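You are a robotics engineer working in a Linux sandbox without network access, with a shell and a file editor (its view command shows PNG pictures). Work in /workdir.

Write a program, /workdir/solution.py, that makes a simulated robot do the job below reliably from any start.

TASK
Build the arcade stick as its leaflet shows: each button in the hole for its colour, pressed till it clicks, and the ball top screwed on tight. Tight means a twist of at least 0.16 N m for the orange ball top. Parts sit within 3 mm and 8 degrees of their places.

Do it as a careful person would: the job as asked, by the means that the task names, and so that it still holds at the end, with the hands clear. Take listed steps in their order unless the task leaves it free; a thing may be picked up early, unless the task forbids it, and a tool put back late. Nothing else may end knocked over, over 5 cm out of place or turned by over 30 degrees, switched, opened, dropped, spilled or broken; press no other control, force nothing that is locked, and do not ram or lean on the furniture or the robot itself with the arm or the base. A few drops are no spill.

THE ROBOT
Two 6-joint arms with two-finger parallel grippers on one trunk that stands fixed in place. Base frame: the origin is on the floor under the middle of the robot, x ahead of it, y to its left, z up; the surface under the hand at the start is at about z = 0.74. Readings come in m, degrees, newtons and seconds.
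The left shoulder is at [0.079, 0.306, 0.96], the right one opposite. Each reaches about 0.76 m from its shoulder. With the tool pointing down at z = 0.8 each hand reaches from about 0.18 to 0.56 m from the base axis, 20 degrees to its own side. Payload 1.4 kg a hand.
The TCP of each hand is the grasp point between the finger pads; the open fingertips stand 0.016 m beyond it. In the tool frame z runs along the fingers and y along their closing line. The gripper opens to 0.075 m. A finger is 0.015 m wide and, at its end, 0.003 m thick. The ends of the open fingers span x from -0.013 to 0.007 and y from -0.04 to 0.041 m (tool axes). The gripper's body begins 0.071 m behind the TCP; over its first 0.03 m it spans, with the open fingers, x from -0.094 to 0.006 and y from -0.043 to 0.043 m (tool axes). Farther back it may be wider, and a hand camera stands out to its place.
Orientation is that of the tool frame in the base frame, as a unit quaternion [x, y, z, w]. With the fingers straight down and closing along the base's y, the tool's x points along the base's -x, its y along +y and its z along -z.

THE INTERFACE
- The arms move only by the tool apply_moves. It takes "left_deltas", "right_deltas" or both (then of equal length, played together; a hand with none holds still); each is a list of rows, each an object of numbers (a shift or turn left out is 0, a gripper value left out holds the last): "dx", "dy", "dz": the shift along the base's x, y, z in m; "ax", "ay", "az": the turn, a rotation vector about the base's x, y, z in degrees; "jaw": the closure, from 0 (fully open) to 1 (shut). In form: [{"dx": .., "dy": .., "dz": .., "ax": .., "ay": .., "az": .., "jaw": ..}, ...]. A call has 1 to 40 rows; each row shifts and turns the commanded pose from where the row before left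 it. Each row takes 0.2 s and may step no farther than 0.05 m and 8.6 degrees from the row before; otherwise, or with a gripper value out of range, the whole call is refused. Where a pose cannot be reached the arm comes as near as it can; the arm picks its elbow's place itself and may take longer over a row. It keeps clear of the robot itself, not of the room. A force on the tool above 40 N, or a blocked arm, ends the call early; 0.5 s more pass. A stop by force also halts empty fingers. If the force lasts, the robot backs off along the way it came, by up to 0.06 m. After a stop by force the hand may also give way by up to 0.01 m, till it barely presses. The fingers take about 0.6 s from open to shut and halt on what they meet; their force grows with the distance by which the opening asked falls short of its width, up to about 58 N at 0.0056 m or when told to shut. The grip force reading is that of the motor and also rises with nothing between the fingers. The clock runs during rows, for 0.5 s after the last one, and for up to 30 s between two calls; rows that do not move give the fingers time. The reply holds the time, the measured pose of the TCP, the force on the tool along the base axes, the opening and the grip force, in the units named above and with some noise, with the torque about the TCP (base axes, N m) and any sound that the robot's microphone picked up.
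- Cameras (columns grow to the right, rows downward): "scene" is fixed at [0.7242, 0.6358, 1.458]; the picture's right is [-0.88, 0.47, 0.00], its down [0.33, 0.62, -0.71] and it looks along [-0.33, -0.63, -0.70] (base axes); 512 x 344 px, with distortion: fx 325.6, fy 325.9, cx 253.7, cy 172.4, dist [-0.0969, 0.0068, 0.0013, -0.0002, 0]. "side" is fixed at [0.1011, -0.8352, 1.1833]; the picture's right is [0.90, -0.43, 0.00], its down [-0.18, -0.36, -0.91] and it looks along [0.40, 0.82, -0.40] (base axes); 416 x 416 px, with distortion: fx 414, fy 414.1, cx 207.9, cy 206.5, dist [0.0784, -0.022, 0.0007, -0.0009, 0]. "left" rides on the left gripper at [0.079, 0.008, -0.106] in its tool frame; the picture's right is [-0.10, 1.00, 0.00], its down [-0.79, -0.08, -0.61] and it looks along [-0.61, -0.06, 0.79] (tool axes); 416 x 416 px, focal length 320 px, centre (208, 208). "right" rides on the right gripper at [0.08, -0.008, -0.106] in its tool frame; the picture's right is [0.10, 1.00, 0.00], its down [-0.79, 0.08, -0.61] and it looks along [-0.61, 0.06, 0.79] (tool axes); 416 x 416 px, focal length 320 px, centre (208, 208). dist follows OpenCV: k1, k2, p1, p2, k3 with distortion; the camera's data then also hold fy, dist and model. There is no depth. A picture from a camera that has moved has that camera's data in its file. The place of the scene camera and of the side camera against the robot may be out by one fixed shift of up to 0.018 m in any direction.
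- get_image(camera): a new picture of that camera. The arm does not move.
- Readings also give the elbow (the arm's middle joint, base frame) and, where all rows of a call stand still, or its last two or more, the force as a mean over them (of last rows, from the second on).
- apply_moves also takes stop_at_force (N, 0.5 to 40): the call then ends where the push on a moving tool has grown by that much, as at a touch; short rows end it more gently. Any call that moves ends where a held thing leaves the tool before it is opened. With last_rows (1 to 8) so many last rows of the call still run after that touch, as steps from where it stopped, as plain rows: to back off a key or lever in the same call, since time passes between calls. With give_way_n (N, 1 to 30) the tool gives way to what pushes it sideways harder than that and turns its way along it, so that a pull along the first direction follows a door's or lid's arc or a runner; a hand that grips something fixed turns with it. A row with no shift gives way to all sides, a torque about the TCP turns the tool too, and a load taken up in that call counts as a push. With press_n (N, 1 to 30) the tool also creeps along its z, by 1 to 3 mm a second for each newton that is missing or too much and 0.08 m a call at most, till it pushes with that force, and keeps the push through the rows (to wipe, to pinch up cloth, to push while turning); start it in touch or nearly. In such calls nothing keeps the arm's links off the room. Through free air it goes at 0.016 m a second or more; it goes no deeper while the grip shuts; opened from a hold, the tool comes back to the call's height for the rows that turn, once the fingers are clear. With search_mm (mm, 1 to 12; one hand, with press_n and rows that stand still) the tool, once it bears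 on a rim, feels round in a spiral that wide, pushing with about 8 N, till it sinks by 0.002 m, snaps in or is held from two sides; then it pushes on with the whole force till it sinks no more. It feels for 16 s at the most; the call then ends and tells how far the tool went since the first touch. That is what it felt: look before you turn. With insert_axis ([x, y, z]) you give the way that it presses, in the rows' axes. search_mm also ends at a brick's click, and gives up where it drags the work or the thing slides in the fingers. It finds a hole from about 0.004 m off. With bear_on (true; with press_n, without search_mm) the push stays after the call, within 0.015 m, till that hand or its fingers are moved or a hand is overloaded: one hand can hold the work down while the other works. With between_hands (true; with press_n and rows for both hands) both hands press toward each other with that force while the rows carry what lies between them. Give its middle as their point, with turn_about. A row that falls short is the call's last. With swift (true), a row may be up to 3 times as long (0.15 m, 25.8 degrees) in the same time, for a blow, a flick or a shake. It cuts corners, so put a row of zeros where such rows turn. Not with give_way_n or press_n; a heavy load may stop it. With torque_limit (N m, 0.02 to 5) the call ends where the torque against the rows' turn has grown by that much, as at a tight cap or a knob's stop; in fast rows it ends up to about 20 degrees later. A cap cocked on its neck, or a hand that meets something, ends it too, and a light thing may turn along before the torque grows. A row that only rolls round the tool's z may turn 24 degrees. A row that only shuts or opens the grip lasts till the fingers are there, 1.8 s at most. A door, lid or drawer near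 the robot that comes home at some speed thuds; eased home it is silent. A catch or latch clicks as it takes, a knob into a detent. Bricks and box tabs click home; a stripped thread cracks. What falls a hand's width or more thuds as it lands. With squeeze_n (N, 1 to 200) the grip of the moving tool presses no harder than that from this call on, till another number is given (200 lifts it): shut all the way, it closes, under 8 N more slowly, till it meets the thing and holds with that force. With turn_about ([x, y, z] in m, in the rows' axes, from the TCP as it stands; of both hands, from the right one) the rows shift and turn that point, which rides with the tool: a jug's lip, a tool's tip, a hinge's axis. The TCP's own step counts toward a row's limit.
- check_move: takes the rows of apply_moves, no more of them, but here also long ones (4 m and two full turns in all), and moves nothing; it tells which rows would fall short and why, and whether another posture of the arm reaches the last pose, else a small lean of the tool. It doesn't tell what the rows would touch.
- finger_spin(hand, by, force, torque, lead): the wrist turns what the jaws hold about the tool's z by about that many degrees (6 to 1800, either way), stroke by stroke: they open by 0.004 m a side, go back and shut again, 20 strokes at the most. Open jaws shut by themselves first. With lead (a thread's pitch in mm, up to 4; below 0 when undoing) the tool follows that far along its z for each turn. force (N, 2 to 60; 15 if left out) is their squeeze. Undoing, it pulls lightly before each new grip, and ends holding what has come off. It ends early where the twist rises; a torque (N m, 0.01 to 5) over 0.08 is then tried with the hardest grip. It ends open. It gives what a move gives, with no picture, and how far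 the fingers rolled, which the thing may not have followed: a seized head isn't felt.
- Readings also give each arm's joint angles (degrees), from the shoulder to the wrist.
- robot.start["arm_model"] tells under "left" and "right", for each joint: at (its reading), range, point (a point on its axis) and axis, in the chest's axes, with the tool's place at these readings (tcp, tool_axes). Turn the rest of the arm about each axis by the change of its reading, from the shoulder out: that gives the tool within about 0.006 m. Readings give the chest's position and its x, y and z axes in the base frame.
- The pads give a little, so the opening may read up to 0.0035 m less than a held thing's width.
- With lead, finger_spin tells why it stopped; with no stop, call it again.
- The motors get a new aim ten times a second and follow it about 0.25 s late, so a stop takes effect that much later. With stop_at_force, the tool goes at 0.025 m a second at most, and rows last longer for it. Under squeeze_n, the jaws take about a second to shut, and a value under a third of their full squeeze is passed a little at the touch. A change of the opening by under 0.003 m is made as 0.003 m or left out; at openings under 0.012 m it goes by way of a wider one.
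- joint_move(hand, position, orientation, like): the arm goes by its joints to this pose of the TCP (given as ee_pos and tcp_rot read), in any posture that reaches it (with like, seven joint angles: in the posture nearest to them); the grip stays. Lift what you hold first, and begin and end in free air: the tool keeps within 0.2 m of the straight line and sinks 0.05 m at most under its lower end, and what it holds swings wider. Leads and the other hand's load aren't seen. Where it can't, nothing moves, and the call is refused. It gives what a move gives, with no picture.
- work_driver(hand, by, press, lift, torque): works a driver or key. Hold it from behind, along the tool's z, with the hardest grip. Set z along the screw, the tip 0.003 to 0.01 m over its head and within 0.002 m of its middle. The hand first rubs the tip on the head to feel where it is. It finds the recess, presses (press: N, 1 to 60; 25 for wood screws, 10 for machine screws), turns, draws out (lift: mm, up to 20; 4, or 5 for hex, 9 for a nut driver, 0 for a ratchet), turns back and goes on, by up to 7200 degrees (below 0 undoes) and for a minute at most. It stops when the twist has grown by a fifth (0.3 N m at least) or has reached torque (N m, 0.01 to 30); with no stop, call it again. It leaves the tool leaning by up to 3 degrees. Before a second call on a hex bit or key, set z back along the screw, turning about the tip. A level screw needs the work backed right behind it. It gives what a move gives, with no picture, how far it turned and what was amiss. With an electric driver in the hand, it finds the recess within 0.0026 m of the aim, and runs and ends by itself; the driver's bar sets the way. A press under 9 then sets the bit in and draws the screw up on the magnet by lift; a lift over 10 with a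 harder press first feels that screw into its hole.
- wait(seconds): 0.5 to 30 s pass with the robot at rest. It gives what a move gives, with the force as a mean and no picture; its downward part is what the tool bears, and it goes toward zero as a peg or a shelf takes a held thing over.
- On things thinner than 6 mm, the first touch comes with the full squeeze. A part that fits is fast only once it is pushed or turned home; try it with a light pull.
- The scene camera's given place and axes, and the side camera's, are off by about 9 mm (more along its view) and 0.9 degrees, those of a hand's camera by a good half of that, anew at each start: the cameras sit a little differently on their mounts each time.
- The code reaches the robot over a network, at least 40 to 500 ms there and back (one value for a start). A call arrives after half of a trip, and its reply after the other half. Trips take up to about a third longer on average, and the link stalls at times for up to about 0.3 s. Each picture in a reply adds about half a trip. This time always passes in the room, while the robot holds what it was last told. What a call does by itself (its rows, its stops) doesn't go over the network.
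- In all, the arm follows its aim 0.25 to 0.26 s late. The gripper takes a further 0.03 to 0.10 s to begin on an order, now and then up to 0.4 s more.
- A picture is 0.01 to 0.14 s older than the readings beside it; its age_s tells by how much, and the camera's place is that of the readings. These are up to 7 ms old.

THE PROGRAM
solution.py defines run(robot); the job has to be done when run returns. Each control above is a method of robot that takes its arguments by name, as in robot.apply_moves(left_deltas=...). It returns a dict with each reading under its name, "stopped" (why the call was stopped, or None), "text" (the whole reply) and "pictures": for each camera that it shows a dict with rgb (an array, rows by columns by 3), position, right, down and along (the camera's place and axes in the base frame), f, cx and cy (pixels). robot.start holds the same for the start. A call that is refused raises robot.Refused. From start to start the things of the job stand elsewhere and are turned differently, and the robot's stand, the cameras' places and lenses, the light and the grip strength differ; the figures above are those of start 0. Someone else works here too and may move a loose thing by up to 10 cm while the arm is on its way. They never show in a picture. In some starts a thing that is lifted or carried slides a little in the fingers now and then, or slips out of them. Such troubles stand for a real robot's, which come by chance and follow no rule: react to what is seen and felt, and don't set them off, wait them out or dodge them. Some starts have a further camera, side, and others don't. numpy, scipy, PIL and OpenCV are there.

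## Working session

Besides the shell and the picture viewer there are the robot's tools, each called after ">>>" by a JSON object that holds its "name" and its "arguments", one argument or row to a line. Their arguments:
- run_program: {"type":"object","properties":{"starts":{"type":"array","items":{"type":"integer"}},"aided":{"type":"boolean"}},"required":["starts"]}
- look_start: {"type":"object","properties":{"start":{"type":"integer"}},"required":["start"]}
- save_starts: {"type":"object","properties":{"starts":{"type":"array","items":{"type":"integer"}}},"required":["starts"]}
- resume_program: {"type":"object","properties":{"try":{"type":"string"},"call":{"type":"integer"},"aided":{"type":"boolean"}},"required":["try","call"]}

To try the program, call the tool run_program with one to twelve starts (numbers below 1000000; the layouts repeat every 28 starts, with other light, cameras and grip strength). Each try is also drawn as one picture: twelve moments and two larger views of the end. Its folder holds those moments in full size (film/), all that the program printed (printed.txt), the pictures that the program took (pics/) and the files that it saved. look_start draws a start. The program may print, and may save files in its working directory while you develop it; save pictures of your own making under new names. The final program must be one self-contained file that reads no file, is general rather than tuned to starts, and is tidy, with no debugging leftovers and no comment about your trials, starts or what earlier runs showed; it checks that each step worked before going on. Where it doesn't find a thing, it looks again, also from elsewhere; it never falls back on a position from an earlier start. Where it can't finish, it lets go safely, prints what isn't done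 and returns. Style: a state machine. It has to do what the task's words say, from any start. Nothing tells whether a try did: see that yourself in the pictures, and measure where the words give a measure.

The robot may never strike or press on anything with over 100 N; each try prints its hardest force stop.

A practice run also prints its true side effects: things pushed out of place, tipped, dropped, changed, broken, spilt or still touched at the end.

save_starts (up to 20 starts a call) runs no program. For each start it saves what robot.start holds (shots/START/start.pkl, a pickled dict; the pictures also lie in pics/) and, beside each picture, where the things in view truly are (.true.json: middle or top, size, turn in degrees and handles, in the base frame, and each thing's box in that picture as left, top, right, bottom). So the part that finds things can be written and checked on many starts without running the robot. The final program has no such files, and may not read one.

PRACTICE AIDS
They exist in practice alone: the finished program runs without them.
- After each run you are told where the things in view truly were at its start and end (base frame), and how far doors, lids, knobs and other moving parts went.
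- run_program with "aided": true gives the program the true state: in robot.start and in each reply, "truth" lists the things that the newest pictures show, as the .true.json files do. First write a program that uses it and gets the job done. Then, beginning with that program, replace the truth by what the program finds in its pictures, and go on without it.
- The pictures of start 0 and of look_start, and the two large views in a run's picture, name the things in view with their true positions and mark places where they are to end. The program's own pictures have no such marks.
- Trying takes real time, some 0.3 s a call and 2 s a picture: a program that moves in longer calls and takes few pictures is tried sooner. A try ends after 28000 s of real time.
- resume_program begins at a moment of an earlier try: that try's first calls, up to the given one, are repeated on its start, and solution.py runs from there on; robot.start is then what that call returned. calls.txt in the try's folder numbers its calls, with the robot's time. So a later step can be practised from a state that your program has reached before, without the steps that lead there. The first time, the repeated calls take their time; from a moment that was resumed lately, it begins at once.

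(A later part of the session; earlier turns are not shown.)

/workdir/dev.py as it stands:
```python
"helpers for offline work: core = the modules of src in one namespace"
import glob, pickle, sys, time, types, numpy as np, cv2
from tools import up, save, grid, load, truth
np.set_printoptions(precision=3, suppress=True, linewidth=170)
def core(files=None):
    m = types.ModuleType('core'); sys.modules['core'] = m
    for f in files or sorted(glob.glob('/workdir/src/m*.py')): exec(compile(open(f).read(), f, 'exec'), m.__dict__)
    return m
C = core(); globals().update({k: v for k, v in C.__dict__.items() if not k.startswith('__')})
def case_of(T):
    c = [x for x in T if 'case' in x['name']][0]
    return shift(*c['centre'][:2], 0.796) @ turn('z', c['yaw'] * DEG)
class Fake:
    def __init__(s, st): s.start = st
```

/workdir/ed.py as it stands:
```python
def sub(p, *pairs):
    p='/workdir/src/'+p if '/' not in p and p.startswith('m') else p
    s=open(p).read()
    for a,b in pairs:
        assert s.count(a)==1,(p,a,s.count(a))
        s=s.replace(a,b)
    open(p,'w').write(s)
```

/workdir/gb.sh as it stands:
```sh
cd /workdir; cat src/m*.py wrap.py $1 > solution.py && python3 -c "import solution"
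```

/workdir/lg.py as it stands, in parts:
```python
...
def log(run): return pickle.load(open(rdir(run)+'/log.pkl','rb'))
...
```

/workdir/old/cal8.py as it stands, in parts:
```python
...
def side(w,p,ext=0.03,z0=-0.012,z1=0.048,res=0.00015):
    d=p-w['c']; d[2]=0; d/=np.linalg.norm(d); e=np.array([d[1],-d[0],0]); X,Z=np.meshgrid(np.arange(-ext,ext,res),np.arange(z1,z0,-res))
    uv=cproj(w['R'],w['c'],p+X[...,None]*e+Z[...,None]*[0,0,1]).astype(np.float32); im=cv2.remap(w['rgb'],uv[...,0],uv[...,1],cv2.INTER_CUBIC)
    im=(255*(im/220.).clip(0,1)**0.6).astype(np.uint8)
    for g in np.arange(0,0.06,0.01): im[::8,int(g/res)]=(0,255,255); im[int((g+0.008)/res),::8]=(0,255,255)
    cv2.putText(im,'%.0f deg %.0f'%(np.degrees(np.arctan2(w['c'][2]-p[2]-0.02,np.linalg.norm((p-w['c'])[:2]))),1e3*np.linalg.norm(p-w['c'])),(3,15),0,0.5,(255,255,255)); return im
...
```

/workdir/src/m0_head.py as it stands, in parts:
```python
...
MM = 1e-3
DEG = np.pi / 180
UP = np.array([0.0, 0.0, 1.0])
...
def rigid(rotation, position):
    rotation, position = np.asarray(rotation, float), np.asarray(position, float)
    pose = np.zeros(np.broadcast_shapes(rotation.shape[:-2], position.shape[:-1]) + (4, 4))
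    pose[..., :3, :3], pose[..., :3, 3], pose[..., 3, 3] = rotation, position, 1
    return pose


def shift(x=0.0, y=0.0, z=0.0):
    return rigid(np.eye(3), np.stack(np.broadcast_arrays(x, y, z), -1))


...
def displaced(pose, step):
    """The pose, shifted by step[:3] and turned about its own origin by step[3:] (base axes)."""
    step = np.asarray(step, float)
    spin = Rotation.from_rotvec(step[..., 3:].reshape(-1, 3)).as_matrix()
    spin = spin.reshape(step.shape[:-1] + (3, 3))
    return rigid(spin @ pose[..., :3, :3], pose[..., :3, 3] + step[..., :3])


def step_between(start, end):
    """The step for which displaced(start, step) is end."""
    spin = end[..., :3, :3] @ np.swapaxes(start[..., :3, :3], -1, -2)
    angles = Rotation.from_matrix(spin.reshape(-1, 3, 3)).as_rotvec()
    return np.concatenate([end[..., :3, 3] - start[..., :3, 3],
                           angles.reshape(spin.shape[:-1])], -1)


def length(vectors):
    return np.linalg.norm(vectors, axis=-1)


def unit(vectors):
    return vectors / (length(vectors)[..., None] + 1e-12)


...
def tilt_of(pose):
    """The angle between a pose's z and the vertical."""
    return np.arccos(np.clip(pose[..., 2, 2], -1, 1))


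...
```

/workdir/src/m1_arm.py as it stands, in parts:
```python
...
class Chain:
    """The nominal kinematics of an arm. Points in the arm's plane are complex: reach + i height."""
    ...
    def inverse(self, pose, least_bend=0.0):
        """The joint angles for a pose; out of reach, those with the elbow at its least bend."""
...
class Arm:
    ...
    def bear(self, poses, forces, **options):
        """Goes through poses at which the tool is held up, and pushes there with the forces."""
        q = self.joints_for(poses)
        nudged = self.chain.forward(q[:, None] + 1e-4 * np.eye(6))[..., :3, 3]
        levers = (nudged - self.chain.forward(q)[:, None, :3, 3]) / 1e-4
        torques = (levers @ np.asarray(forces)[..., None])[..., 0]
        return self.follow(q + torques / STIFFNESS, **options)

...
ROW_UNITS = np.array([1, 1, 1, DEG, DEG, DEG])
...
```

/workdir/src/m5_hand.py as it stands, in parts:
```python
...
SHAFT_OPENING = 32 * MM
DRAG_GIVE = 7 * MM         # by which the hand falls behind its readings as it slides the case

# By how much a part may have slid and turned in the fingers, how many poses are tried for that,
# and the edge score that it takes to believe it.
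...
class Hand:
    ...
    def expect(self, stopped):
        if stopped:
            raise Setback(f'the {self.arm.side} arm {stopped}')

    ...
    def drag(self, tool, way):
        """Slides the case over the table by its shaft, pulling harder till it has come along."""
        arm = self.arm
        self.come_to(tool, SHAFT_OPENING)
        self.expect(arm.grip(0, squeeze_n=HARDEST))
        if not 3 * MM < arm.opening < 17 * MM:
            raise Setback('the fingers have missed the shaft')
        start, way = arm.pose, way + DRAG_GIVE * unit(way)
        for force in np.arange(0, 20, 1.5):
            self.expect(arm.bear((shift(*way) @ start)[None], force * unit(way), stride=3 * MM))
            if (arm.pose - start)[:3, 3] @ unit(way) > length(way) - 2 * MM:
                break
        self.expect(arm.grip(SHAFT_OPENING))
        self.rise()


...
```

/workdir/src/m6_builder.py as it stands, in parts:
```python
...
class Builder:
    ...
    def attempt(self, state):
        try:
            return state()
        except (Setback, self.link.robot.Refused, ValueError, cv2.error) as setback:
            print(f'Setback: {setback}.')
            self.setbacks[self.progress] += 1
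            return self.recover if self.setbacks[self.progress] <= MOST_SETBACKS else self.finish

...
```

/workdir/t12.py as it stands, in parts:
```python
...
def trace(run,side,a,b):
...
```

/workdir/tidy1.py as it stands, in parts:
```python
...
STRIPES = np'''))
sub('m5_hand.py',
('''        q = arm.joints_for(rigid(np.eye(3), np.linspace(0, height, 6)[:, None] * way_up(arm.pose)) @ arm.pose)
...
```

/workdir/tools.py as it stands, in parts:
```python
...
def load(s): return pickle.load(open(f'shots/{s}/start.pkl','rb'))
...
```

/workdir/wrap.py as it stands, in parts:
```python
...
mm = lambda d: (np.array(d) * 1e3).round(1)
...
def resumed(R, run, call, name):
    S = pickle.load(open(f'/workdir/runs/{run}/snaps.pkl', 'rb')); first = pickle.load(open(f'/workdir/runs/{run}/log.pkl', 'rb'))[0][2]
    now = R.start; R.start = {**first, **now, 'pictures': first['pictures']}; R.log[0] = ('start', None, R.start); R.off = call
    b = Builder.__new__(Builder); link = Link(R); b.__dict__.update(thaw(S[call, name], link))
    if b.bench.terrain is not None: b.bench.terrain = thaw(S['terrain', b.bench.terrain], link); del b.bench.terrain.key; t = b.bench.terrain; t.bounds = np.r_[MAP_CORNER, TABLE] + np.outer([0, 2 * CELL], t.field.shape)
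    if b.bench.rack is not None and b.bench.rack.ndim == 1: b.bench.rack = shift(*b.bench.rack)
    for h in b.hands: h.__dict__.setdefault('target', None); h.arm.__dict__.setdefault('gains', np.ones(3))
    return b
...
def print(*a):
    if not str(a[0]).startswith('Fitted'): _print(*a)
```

```bash
cd /workdir && cat src/m3_plan.py
```

```text
# ---------------------------------------------------------------------------------------------
# Keeping clear of things

def finger_surface():
    """Points on a finger (mm), each with the room that it needs."""
    points = []
    for z in (16, 10, 3, -5, -14, -24, -36, -48, -60):
        far = np.interp(z, (-60, -20, 10, 16), (-92, -43, -11, -7))
        thick = np.interp(z, (-50, -28, -16, 8, 16), (23, 14.5, 8.6, 3.8, 3))
        far_thick = np.interp(z, (-50, -24, 16), (23, 8, 3))
        room = np.interp(z, (-60, -48, 3), (7, 5, 0))
        for t in np.linspace(0, 1, int((6.5 - far) / (7 + room * 2)) + 2):
            x = 6.5 + t * (far - 6.5)
            points.append((x, thick + t * (far_thick - thick), z, room))
            if t in (0, 1):
                points.append((x, 0, z, room))
    return np.array(points)


FINGER_SURFACE = finger_surface()
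FINGER_ROOM = 12 * MM      # by which the fingers open wider than a part
BODY_BALLS = np.array([(x, y, -94, 33) for x in (-72, -44, -16) for y in (-28, 28)]
                      + [(-44, 0, -135, 55)] + [(x, 0, -125, 12) for x in (22, 44, 66)]) * MM
HOUSING = shift(z=-24 * MM)      # the camera's body is behind its lens


def hand_balls(arm, opening):
    """Balls (x, y, z, radius) in the tool's frame that cover the hand and its camera."""
    fingers = [np.c_[points, FINGER_SURFACE[:, 3] * MM]
               for points in finger_points(FINGER_SURFACE[:, :3], opening)]
    lens, housing = arm.given_mount[:3, 3], (arm.given_mount @ HOUSING)[:3, 3]
    return np.vstack(fingers + [BODY_BALLS, np.r_[lens, 6 * MM], np.r_[housing, 16 * MM]])


def link_balls(arm, q):
    """Balls along the forearm and the wrist, for a stack of joint readings."""
    elbow, forearm, wrist = np.moveaxis(arm.chain.joint_places(q), -2, 0)
    places = np.stack([elbow + t * (forearm - elbow) for t in np.linspace(0, 1, 5)] + [wrist], -2)
    return places, np.full(6, 55 * MM)


def clearance(arm, q, balls, solids, limit=20 * MM):
    """For each of a stack of joint readings, the least room between arm and things, up to limit."""
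    if len(q) > 400:
        return np.concatenate([clearance(arm, batch, balls, solids, limit)
                               for batch in np.array_split(q, len(q) // 400 + 1)])
    links, link_radii = link_balls(arm, q)
    points = np.concatenate([carry(arm.true_pose(q), balls[:, :3]), links], 1).reshape(-1, 3)
    radii = np.tile(np.r_[balls[:, 3], link_radii], len(q))
    room = np.minimum(points[:, 2] - radii - TABLE, limit)
    middles, spans = points.T.astype(np.float32, 'C'), np.float32(radii + limit)
    low, high = middles - spans, middles + spans
    lowest, highest = low.min(1, initial=np.inf), high.max(1, initial=-np.inf)
    for solid in solids:
        first, last = np.float32(solid.bounds)
        if (lowest < last).all() and (highest > first).all():
            near = np.flatnonzero(((low < last[:, None]) & (high > first[:, None])).all(0))
            room[near] = np.minimum(room[near], solid.distance(points[near]) - radii[near])
    return room.reshape(len(q), len(balls) + len(link_radii)).min(1)


def apart(first, last):
    """How far the hand moves, at the most, between joint readings."""
    return abs(last - first) @ [0.6, 0.6, 0.4, 0.25, 0.2, 0.12]


def between(first, last, spacing):
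    """Joint readings from first (left out) to last, no farther apart than spacing."""
    return np.linspace(first, last, int(apart(first, last) / spacing) + 2)[1:]


def detours(arm, q):
    """Joint readings by which a path may leave q: lifted, high up, then ever farther at random."""
    pose = arm.true_pose(q)
    outward = unit((pose[:3, 3] - arm.chain.base) * [1, 1, 0])
    lifts = np.array([(40, 0), (40, 40), (80, 20), (80, 80), (0, 60), (130, 130)]) * MM
    high = tool_pose(arm.chain.base + 0.3 * outward + UP, bearing(outward), 10 * DEG)
    steps = np.random.default_rng(0).normal(np.r_[0.7 * UP, 0, 0, 0], 1, (50, 6))
    steps *= np.repeat([60 * MM, 15 * DEG], 3) * np.linspace(0.3, 1.5, len(steps))[:, None]
    return arm.joints_for(np.array([*rigid(np.eye(3), lifts @ [UP, -outward]) @ pose, high,
                                    *displaced(pose, steps)]))


def find_path(arm, start, goal, balls, solids, margin):
    """Joint readings that lead from start to goal, clear of all things by the margin; or None."""
    ends = np.array([start, goal])
    spare = clearance(arm, ends, balls, solids) - 1.5 * MM

    def free(first, last):
        steps = between(first, last, 12 * MM)
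        needed = (spare + apart(steps[:, None], ends) / 8).min(1, initial=margin)
        return (clearance(arm, steps, balls, solids) >= needed).all()

    def route_to(q, routes):
        nearest = sorted(routes, key=lambda route: apart(route[-1], q))[:4]
        return next((route for route in nearest if free(route[-1], q)), None)

    def corners():
        trees = [[start]], [[goal]]
        for pair in zip(detours(arm, start), detours(arm, goal)):
            for k, q in enumerate(pair):
                if arm.slack(q) > DEG and (own := route_to(q, trees[k])):
                    trees[k].append(own + [q])
                    if other := route_to(q, trees[1 - k]):
                        return (own + [q] + other[::-1])[::1 - 2 * k]
        return None

    route = [start, goal] if free(start, goal) else corners()
    if route is None:
        return None
    path = []
    while len(route) > 1:
        skip = next((k for k in range(len(route) - 1, 1, -1) if free(route[0], route[k])), 1)
        path += list(between(route[0], route[skip], 2.5 * margin))
        route = route[skip:]


def vantages(arm, balls, solids, target, nearest, count, seed):
    """Tool poses, unlike each other, from which the camera sees the target from close by."""
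    rng, n = np.random.default_rng(seed), 4000
    headings = bearing(target - arm.chain.base) + rng.uniform(-80, 80, n) * DEG
    tools = (tool_pose(np.zeros(3), headings, rng.uniform(-35, 40, n) * DEG)
             @ turn('x', rng.uniform(-15, 15, n) * DEG))
    cameras, distances = tools @ arm.mount(), nearest + rng.uniform(0, 0.6, n) ** 2
    aims = unit(cameras[:, :3, 2] - 0.3 * cameras[:, :3, 1])
    tools[:, :3, 3] = (target + rng.normal(size=(n, 3)) * [1, 1, 0] * distances[:, None] / 10
                       - aims * distances[:, None] - cameras[:, :3, 3])
    q = arm.joints_for(tools)
    good = np.flatnonzero((arm.slack(q) > 4 * DEG) & (aims[:, 2] < -0.4))
    nearest_first, good = good[np.argsort(distances[good])], []
    for batch in filter(len, np.array_split(nearest_first, len(nearest_first) // 400 + 1)):
        batch = batch[clearance(arm, q[batch], balls, solids, 40 * MM) > 35 * MM]
        rays = target - aims[batch, None] * np.linspace(35 * MM, distances[batch], 10).T[..., None]
        good += list(batch[np.min([solid.distance(rays) for solid in solids], (0, 2)) > 0])
        if len(good) > 120:
            break
    if not good:
        return []
    q = q[good] * [3, 2, 2, 1, 1.5, 0.7]
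    chosen = [length(q - q.mean(0)).argmin()]
    while len(chosen) < min(count, len(q)):
        chosen.append(length(q[:, None] - q[chosen]).min(1).argmax())
    return list(tools[good][chosen])


# ---------------------------------------------------------------------------------------------
# Choosing how to move a part

HOVER = 50 * MM
TRANSFER_COST = 5.0
HEADING_STEP = 4 * DEG


def on_table(pose):
    return pose[..., 2, 3] < TABLE + CASE_HEIGHT - 12 * MM


def on_rails(washer):
    return abs(washer[2, 3] - TABLE - RAILS_HEIGHT) < 6 * MM and tilt_of(washer) < 5 * DEG


def way_up(tool):
    """The direction in which the hand comes to a part and leaves: over the case, straight up."""
    return unit(UP - tool[..., :3, 2] * on_table(tool)[..., None])


def posture_costs(arm, tools, opening, solids, care=0.0):
    """What speaks against each of a stack of tool poses; care is the extra weight of their lean."""
    costs = np.full(len(tools), np.inf)
    index = np.flatnonzero(tilt_of(tools) > np.pi - 64 * DEG)
    if len(index):
        index = index[arm.slack(arm.joints_for(tools[index])) > DEG]
    if not len(index):
        return costs
    rises = way_up(tools[index]) * np.array([0, 0.4, 1])[:, None, None] * HOVER
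    q = arm.joints_for(rigid(np.eye(3), rises) @ tools[index])
    slack = arm.slack(q).min(0)
    room = clearance(arm, q.reshape(-1, 6), hand_balls(arm, opening), solids, 12 * MM)
    room = room.reshape(3, -1).min(0)
    lean = np.pi - tilt_of(tools[index])
    costs[index] = (9 * np.maximum(1 - slack / (9 * DEG), 0) ** 4 + 8 * (1 - room / (12 * MM)) ** 2
                    + (lean / (40 * DEG)) ** 2 + care * (lean / (30 * DEG)) ** 2
                    + ((q[0, :, 4] - np.pi / 2) / (45 * DEG)) ** 2 + (q[0, :, 5] / (100 * DEG)) ** 2
                    + np.where((room < -0.5 * MM) | (slack < 0), np.inf, 0))
    for pose in arm.shunned:
        costs += 6 * is_near(pose, tools, 30 * MM, 20 * DEG)
    return costs


def holding_costs(arm, shape, pose, solids, care=0.0):
    """For each grasp, what speaks against holding a part so at this pose, and the tool's pose."""
    racked = shape is WASHER and on_rails(pose)
    if isinstance(shape, Turned) and not racked:
        favoured = UP if np.sin(tilt_of(pose)) > 0.14 else pose[:3, 3] - arm.chain.base
        pose = pose @ turn('z', bearing(favoured @ pose[:3, :3]))
    slants = shape.slants if on_table(pose) else np.zeros(1)
    slanted = shift(*shape.middle) @ turn('x', slants) @ shift(*-shape.middle)
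    tools = ((pose @ shape.likes)[:, None] @ slanted).reshape(-1, 1, 4, 4) @ shape.grasps
    costs = posture_costs(arm, tools.reshape(-1, 4, 4), shape.width + FINGER_ROOM, solids, care)
    costs = costs.reshape(tools.shape[:2])
    costs += np.tile(abs(slants) / (2 * DEG), len(shape.likes))[:, None]
    if racked:         # the pads must not pinch the rails' corners along with the washer
        corner = abs(tools[..., :2, 1] @ pose[:2, :2]) @ RAILS_HALF
        costs += np.maximum(corner - 16 * MM, 0) / (0.2 * MM)
    best = costs.argmin(0), np.arange(len(shape.grasps))
    return costs[best], tools[best]


@cache
def grasp_costs(arm, shape):
    """What speaks against each grasp, wherever the part is."""
    balls = hand_balls(arm, shape.width + FINGER_ROOM)
    room = [solid.distance(carry(shape.grasps, balls[:, :3])) - balls[:, 3]
            for solid in shape.solids(np.eye(4))]
    return np.where(np.min(room, (0, 2)) > 0, shape.grasp_costs, np.inf)


@dataclass
class Transfer:
    """One arm takes a part with the tool at a pose, and brings it to a spot or else to its seat."""
    cost: float
    arm: Arm
    take: np.ndarray
    spot: np.ndarray


def plan_transfer(arms, step, pose, seat, find_spots, solids, direct=True):
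    """The first transfer on the cheapest way from where a part is to its seat.

    The way may lead over spots: poses at which the part is set down and taken anew. Unless
    direct is true, it has to lead over one at which the part stands upright.
    """
    shape = step.shape

    def options(pose, care=0.0):
        costs, tools = zip(*(holding_costs(arm, shape, pose, solids, care) for arm in arms))
        return np.concatenate(costs), np.concatenate(tools)

    taking, takes = options(pose)
    grasping = np.concatenate([grasp_costs(arm, shape) for arm in arms])
    seating = options(seat, step.care)[0] + grasping
    onward, goals = seating + (0 if direct else np.inf), np.full(len(seating), -1)
    least_by_spot = taking.min() + seating.min() + TRANSFER_COST + 1
    spots = find_spots() if (taking + onward).min() > least_by_spot else []
    if spots:
        resting = np.array([options(spot)[0] for spot in spots])
        trusted = np.array([[direct or tilt_of(spot) < DEG] for spot in spots])
        for _ in range(3):
            remaining = (resting + np.where(trusted, np.minimum(seating, onward), onward)).min(1)
            by_spot = resting + grasping + TRANSFER_COST + remaining[:, None]
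            better = by_spot.min(0) < onward
            onward[better], goals[better] = by_spot.min(0)[better], by_spot.argmin(0)[better]
    k = (taking + onward).argmin()
    return Transfer(taking[k] + onward[k], arms[k // len(shape.grasps)], takes[k],
                    spots[goals[k]] if goals[k] >= 0 else None)


def plan_delivery(arm, part, goals, solids, care=0.0):
    """The best pose of the tool at which the part that it holds is at one of the goals; or None."""
    likes = part.shape.likes
    if isinstance(part.shape, Turned):
        likes = (likes[:, None] @ turn('z', np.arange(5) * 3 * DEG)).reshape(-1, 4, 4)
    tools = (np.reshape(goals, (-1, 1, 4, 4)) @ likes @ invert(part.guess.pose)).reshape(-1, 4, 4)
    costs = posture_costs(arm, tools, part.shape.width + FINGER_ROOM, solids, care)
    return tools[costs.argmin()] if np.isfinite(costs).any() else None


def tools_about(arm, point, beyond, pitches):
    """Tool poses (pitches x headings, clockwise) that have a point so far beyond their TCP."""
    headings = bearing(point - arm.chain.base) + np.arange(27, -28, -1) * HEADING_STEP
    return tool_pose(point, headings, np.array(pitches)[:, None] * DEG) @ shift(z=-beyond)


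def plan_touch(arms, point, beyond, opening, solids):
    """The arm and the tool's pose, as upright as may be, with which to get at a point; or None.

    The first of the arms is preferred.
    """
    plans = []
    for arm in arms:
        tools = tools_about(arm, point, beyond, range(-30, 61, 5))[:, ::3].reshape(-1, 4, 4)
        costs = posture_costs(arm, tools, opening, solids, care=2) + 2 * (arm is not arms[0])
        plans += [(costs.min(), arm, tools[costs.argmin()])] * bool(np.isfinite(costs).any())
    return min(plans, key=lambda plan: plan[0])[1:] if plans else None


def plan_stroke(arms, centre, opening, solids):
    """The arm and the tool's poses for the best clockwise stroke round a ball; or None."""
    plans = []
    for arm in arms:
        for tools in tools_about(arm, centre, 7 * MM, range(-12, 50, 6)):
            costs = posture_costs(arm, tools, opening, solids)
            runs, _ = ndimage.label(costs < 5.5)
            longest = runs == np.bincount(runs, runs > 0).argmax()
            if runs.any() and longest.sum() > 8:
                merit = min(longest.sum(), 40) / (2 + costs[longest].mean())
                plans.append((merit, arm, tools[longest][-40:]))
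    return max(plans, key=lambda plan: plan[0])[1:] if plans else None


def dragged(case, way):
    """About where the case ends when it is slid over the table by its shaft."""
    for _ in range(8):
        lever = case[:3, :2] @ STICK
        spin = np.cross(lever, way / 8) / (0.125 ** 2 + lever @ lever)
        case = displaced(case, np.r_[way / 8 - np.cross(spin, lever), spin])
    return case
```

```bash
cd /workdir && grep -l make_room runs/04[456]*/trace.txt | while read f; do echo $f; grep make_room $f | cut -c1-110; done
```

```text
runs/044_start147/trace.txt
365-390 make_room 53s  
runs/044_start149/trace.txt
363-390 make_room 38s  
runs/046_start164/trace.txt
122-143 make_room 47s  
runs/046_start165/trace.txt
380-408 make_room 57s  
runs/046_start166/trace.txt
351-380 make_room 45s  
runs/046_start175/trace.txt
360-388 make_room 63s  
runs/046_start177/trace.txt
351-379 make_room 48s  
runs/046_start181/trace.txt
185-199 make_room 41s  SETBACK the right arm stopped in row 4 (right hand): the arm was blocked; the commanded
211-228 make_room 32s  SETBACK the right arm stopped in row 4 (right hand): the arm was blocked; the commanded
runs/046_start189/trace.txt
187-203 make_room 28s  SETBACK the left arm stopped in row 4 (left hand): the arm was blocked; the commanded p
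```

```bash
cd /workdir && export OMP_NUM_THREADS=1 && cat > t111.py <<'E'
from lg import *
import re
for f in sorted(glob.glob('runs/0[34]*/trace.txt')):
    run=f.split('/')[1]
    for l in open(f):
        m=re.match(r'(\d+)-(\d+) make_room',l)
        if not m or m[1]==m[2]: continue
        a,b=int(m[1]),int(m[2]); L=log(run)
        if len(L)<b: continue
        idx=[i for i in range(a,b+1) if L[i][0]=='apply_moves' and L[i][1].get('squeeze_n')]
        if not idx: continue
        i0=idx[0]; side='left' if 'left_deltas' in L[i0][1] else 'right'; ch=Chain(L[0][2],side)
        rd=lambda r: rigid(Rotation.from_quat(r[side+'_tcp_rot']).as_matrix(), r[side+'_ee_pos'])
        p0=cmd=rd(L[i0][2]); out=[]
        for i in range(i0+1,b+1):
            n,k,r=L[i]
            if n!='apply_moves' or 'jaw' in k[side+'_deltas'][0] or len(k[side+'_deltas'])<4 and i>i0+3 and out and abs(sum(x['dx'] for x in k[side+'_deltas']))>0.02: break
            for x in k[side+'_deltas']: cmd=displaced(cmd,np.array([x.get(a,0) for a in ('dx','dy','dz','ax','ay','az')])*ROW_UNITS)
            p=rd(r); out.append((length(p[:3,3]-p0[:3,3])*1e3,length(np.array(r[side+'_wrist_force'])[:2]),abs(ch.inverse(cmd)-ch.inverse(p)).max()/DEG,length(cmd[:3,3]-p[:3,3])*1e3,r['stopped']))
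            if r['stopped']: break
        way=(p-p0)[:3,3]
        print(run,side[0],'lean %.0f'%(180-tilt_of(p0)/DEG),'along %.2f'%(unit(way)@p0[:3,2]),'moved %.0f'%out[-1][0],'F %.0f dq %.0f lag %.0f n %d'%(max(o[1] for o in out),max(o[2] for o in out),max(o[3] for o in out),len(out)),'BLOCK' if out[-1][4] else '')
E
python3 t111.py
```

```text
031_start24 r lean 24 along -0.21 moved 35 F 16 dq 13 lag 111 n 13 
031_start25 l lean 14 along -0.20 moved 22 F 11 dq 18 lag 91 n 10 
031_start25 l lean 9 along -0.45 moved 12 F 14 dq 20 lag 104 n 10 BLOCK
031_start25 l lean 9 along -0.38 moved 15 F 16 dq 22 lag 124 n 13 BLOCK
031_start7 l lean 7 along -0.12 moved 44 F 15 dq 12 lag 91 n 11 
033_start24 r lean 24 along -0.39 moved 43 F 17 dq 18 lag 115 n 13 
033_start25 l lean 14 along -0.22 moved 40 F 14 dq 19 lag 99 n 11 
034_start9 l lean 27 along -0.39 moved 46 F 12 dq 13 lag 85 n 9 
035_start37 l lean 27 along -0.39 moved 48 F 12 dq 12 lag 83 n 9 
035_start52 r lean 24 along -0.39 moved 45 F 17 dq 17 lag 113 n 13 
035_start53 l lean 14 along -0.23 moved 42 F 12 dq 18 lag 96 n 11 
035_start55 r lean 2 along -0.04 moved 29 F 14 dq 20 lag 103 n 12 
038_start77 l lean 2 along -0.03 moved 23 F 14 dq 16 lag 95 n 11 
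038_start80 r lean 24 along -0.38 moved 42 F 17 dq 18 lag 116 n 13 
038_start81 l lean 14 along -0.21 moved 23 F 15 dq 13 lag 93 n 12 
038_start83 r lean 2 along -0.03 moved 30 F 14 dq 20 lag 102 n 12 
038_start93 l lean 26 along -0.38 moved 40 F 14 dq 11 lag 91 n 11 
044_start147 l lean 7 along -0.07 moved 38 F 12 dq 16 lag 83 n 9 
044_start149 l lean 26 along -0.39 moved 46 F 12 dq 13 lag 84 n 9 
046_start164 r lean 24 along -0.22 moved 41 F 15 dq 12 lag 101 n 12 
046_start165 l lean 14 along -0.24 moved 21 F 13 dq 20 lag 105 n 12 
046_start166 r lean 12 along -0.17 moved 23 F 17 dq 19 lag 109 n 13 
046_start175 l lean 7 along -0.10 moved 48 F 13 dq 11 lag 82 n 10 
046_start177 l lean 27 along -0.39 moved 45 F 12 dq 12 lag 86 n 9 
046_start181 r lean 4 along -0.36 moved 5 F 15 dq 22 lag 117 n 9 BLOCK
046_start181 r lean 4 along -0.07 moved 20 F 16 dq 23 lag 121 n 12 BLOCK
046_start189 l lean 2 along -0.03 moved 36 F 14 dq 20 lag 114 n 11 BLOCK
```

```bash
cd /workdir && cat e13.py e14.py; cat ed.py; python3 - <<'E'
from ed import sub
sub('m5_hand.py', ("""            self.expect(arm.bear((shift(*way) @ start)[None], force * unit(way), stride=3 * MM))
""", """            pull = force * (unit(way) + DRAG_LIFT * UP)
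            self.expect(arm.bear((shift(*way) @ start)[None], pull, stride=3 * MM))
"""), ("""DRAG_GIVE = 7 * MM         # by which the hand falls behind its readings as it slides the case
""", """DRAG_GIVE = 7 * MM         # by which the hand falls behind its readings as it slides the case
DRAG_LIFT = 0.3            # the upward share of that pull, which eases the case's feet
"""))
E
cat > e13.py <<'E'
def main(R):
    b = resumed(R, '046_start181', 185, 'plan')
    first = pickle.load(open('/workdir/runs/046_start181/log.pkl', 'rb'))[0][2]
    for h in b.hands: h.arm.chain = Chain(first, h.arm.side)
    c0 = b.bench.case
    b.slides[b.progress] += 1
    b.attempt(b.make_room)
    print(mm(step_between(c0, b.bench.case)[:3]), step_between(c0, b.bench.case)[5] / DEG)
    return b
E
sh gb.sh e13.py
```

```text
def main(R):
    b = resumed(R, '038_start78', 269, 'recover'); STEPS_LEFT = 5
    t = Builder.tick_off
    def tick(s):
        t(s); return s.choose if s.progress < STEPS_LEFT else None
    Builder.tick_off = tick
    go(b, b.recover); return b
def main(R):
    b = resumed(R, '038_start77', 177, 'choose')
    hand = b.hands[0]; arm = hand.arm; arm.in_step = False
    hand.travel(tool_pose([0.24, 0.3, 0.84], 0, -20 * DEG), 0.046)
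    rng = np.random.default_rng(1); out = []
    while len(out) < 1500:
        t = tool_pose([rng.uniform(0.172, 0.21), rng.uniform(0.24, 0.36), 0.775], rng.uniform(-45, 45) * DEG, rng.uniform(-32, -5) * DEG)
        t = shift(*way_up(t) * rng.uniform(0, 0.09)) @ t
        q = arm.chain.inverse(t)
        if arm.chain.slack(q) < DEG: continue
        B = hand_balls(arm, 0.046); room = (np.min([s.distance(carry(t, B[:, :3])) for s in ROBOT_BODY], 0) - B[:, 3]).min()
        if not -0.02 < room < 0.012: continue
        mid = shift(x=0.05) @ t
        rows = [dict(zip(('dx', 'dy', 'dz', 'ax', 'ay', 'az'), (s / ROW_UNITS).round(4).tolist())) for s in (step_between(arm.command, mid), step_between(mid, t))]
        try: rep = R.r.check_move(left_deltas=rows)
        except R.Refused as e: rep = {'text': 'REFUSED ' + str(e)}
        out.append((t, q, room, rep['text']))
    pickle.dump(out, open('probe.pkl', 'wb'))
    for o in out[:4]: _print(round(o[2], 3), o[3][:200])
    return b
def sub(p, *pairs):
    p='/workdir/src/'+p if '/' not in p and p.startswith('m') else p
    s=open(p).read()
    for a,b in pairs:
        assert s.count(a)==1,(p,a,s.count(a))
        s=s.replace(a,b)
    open(p,'w').write(s)
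```

>>> {"name": "resume_program", "arguments": {
  "try": "046_start181",
  "call": 185,
  "aided": true
}}

```text
start 181: the program ran to its end; ended at 490 s after 30 calls; force stops 0; side effects: none; picture: runs/047_start181/film.png
truly, at the start (base frame, m): grey arcade stick case middle [0.472, -0.093, 0.789], turned 4.0 degrees; black shaft cover middle [0.729, 0.115, 0.755], turned -16.0 degrees; white dust washer middle [0.633, 0.125, 0.755], turned -90.0 degrees; wooden palm rest middle [0.4, 0.278, 0.748], turned -30.0 degrees; red arcade button middle [0.539, -0.372, 0.756], turned 5.0 degrees; yellow arcade button middle [0.313, 0.086, 0.756], turned 127.0 degrees; green arcade button middle [0.313, -0.297, 0.756], turned 116.0 degrees; blue arcade button middle [0.628, -0.362, 0.756], turned 119.0 degrees; green arcade button middle [0.679, -0.193, 0.756], turned -56.0 degrees; blue arcade button middle [0.379, -0.258, 0.756], turned 56.0 degrees; red arcade button middle [0.387, -0.481, 0.756], turned -31.0 degrees; yellow arcade button middle [0.673, 0.003, 0.756], turned 164.0 degrees; small white arcade button middle [0.308, -0.362, 0.756], turned -108.0 degrees; small purple arcade button middle [0.425, 0.058, 0.756], turned 36.0 degrees; orange ball top middle [0.733, 0.195, 0.756], turned 14.0 degrees
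truly, at the end (base frame, m): grey arcade stick case middle [0.44, -0.102, 0.789], turned 7.0 degrees; black shaft cover middle [0.729, 0.115, 0.755], turned -16.0 degrees; white dust washer middle [0.633, 0.125, 0.755], turned -90.0 degrees; wooden palm rest middle [0.4, 0.278, 0.748], turned -30.0 degrees; red arcade button middle [0.432, -0.081, 0.791], turned 29.0 degrees; yellow arcade button middle [0.313, 0.086, 0.756], turned 127.0 degrees; green arcade button middle [0.313, -0.297, 0.756], turned 116.0 degrees; blue arcade button middle [0.628, -0.362, 0.756], turned 119.0 degrees; green arcade button middle [0.679, -0.193, 0.756], turned -56.0 degrees; blue arcade button middle [0.379, -0.258, 0.756], turned 56.0 degrees; red arcade button middle [0.387, -0.481, 0.756], turned -31.0 degrees; yellow arcade button middle [0.673, 0.003, 0.756], turned 164.0 degrees; small white arcade button middle [0.307, -0.04, 0.791], turned -127.0 degrees; small purple arcade button middle [0.371, -0.032, 0.791], turned 49.0 degrees; orange ball top middle [0.733, 0.195, 0.756], turned 14.0 degrees; arcade stick leaflet middle [0.829, -0.191, 0.873], turned -88.0 degrees
[-32.6 -10.3   0. ] 2.879165894958541
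calls 213 clock 490 real 28 MB [132] setbacks {0: 1} off: ['yellow button 215/0', 'green button 217/0', 'blue button 265/0', 'green button 217/0', 'blue button 185/0', 'red button 88/0', 'yellow button 160/0', 'shaft cover 444/0', 'dust washer 368/0', 'ball top 495/0', 'palm rest 460/0']; worst of the rest 1.1 []
```

```bash
cd /workdir && export OMP_NUM_THREADS=1 && python3 lg.py calls 047_start181 186 208 185 | cut -c1-200
```

```text
186 r 10 d [-90.5 -13.   14.7] jaw 0.57 p [375.3 -76.5 875.8] F [0.8, 0.1, -0.2] Tz 0.0 w 31.8
187 get_image
188 r 20 d [ -1.5   1.9 -48.3]  p [373.  -73.6 831.8] F [0.3, -0.1, -0.1] Tz -0.01 w 31.8
189 r 1 d [0.  0.3 2.5]  p [373.4 -73.5 831.8] F [-0.4, 0.5, 0.2] Tz 0.02 w 31.8
190 r 1 d [0. 0. 0.] jaw 1.00 p [374.1 -74.5 831.8] F [-0.5, 0.2, 1.1] Tz 0.01 w 8.4
191 r 12 d [-32.2 -12.8  -0.2]  p [370.  -74.6 833.3] F [6.9, 0.4, -0.6] Tz 0.06 w 8.8
192 r 4 d [-9.7 -4.8  0. ]  p [369.4 -74.6 833. ] F [5.9, -1.1, 0.0] Tz 0.04 w 8.8
193 r 4 d [-9.6 -4.9  0.5]  p [368.9 -74.3 833.3] F [9.1, 0.7, 0.1] Tz 0.13 w 8.8
194 r 4 d [-9.6 -4.8  0.9]  p [368.2 -74.4 833.4] F [9.6, 0.5, -1.2] Tz -0.01 w 8.8
195 r 4 d [-9.5 -4.8  1.3]  p [367.7 -74.4 833.3] F [10.5, 1.0, -1.3] Tz 0.0 w 8.8
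196 r 4 d [-9.3 -4.7  1.7]  p [367.2 -74.4 832.9] F [11.9, 2.3, -2.6] Tz 0.0 w 8.8
197 r 4 d [-9.2 -4.8  2.2]  p [366.6 -74.3 832.7] F [12.0, 2.5, -3.1] Tz -0.04 w 8.8
198 r 4 d [-9.1 -4.6  2.5]  p [360.2 -76.5 832.9] F [12.5, 1.1, -0.6] Tz -0.02 w 8.8
199 r 4 d [-9.  -4.6  3. ]  p [352.5 -79.5 832.7] F [12.7, 3.2, -1.1] Tz -0.07 w 8.8
200 r 4 d [-8.7 -4.5  3.4]  p [345.5 -82.9 832.5] F [12.7, 3.5, -1.0] Tz -0.01 w 8.8
201 r 4 d [-8.6 -4.5  3.7]  p [334.  -88.8 831.8] F [10.3, 2.2, -4.0] Tz 0.0 w 8.8
202 r 4 d [ 85.5  44.6 -19. ]  p [339.3 -89.9 831.7] F [-1.0, -0.1, -0.6] Tz -0.06 w 8.4
203 r 1 d [0. 0. 0.] jaw 0.57 p [335.9 -90.4 832.2] F [-0.6, -0.5, -0.2] Tz -0.03 w 31.5
204 r 6 d [ 2.4 -1.8 50.3]  p [336.8 -91.6 880.1] F [0.7, 0.2, -0.8] Tz -0.05 w 31.5
205 r 5 d [ 77.3 -26.9  53.3] jaw 0.00 p [ 411.5 -116.5  934.1] F [-0.3, -0.5, -1.4] Tz 0.0 w 74.9
206 get_image
207 r 30 d [-80.8 -91.5 -32.7] jaw 0.00 p [ 334.  -208.2  902.6] F [1.7, 0.9, 0.6] Tz -0.03 w 74.9
208 get_image
```

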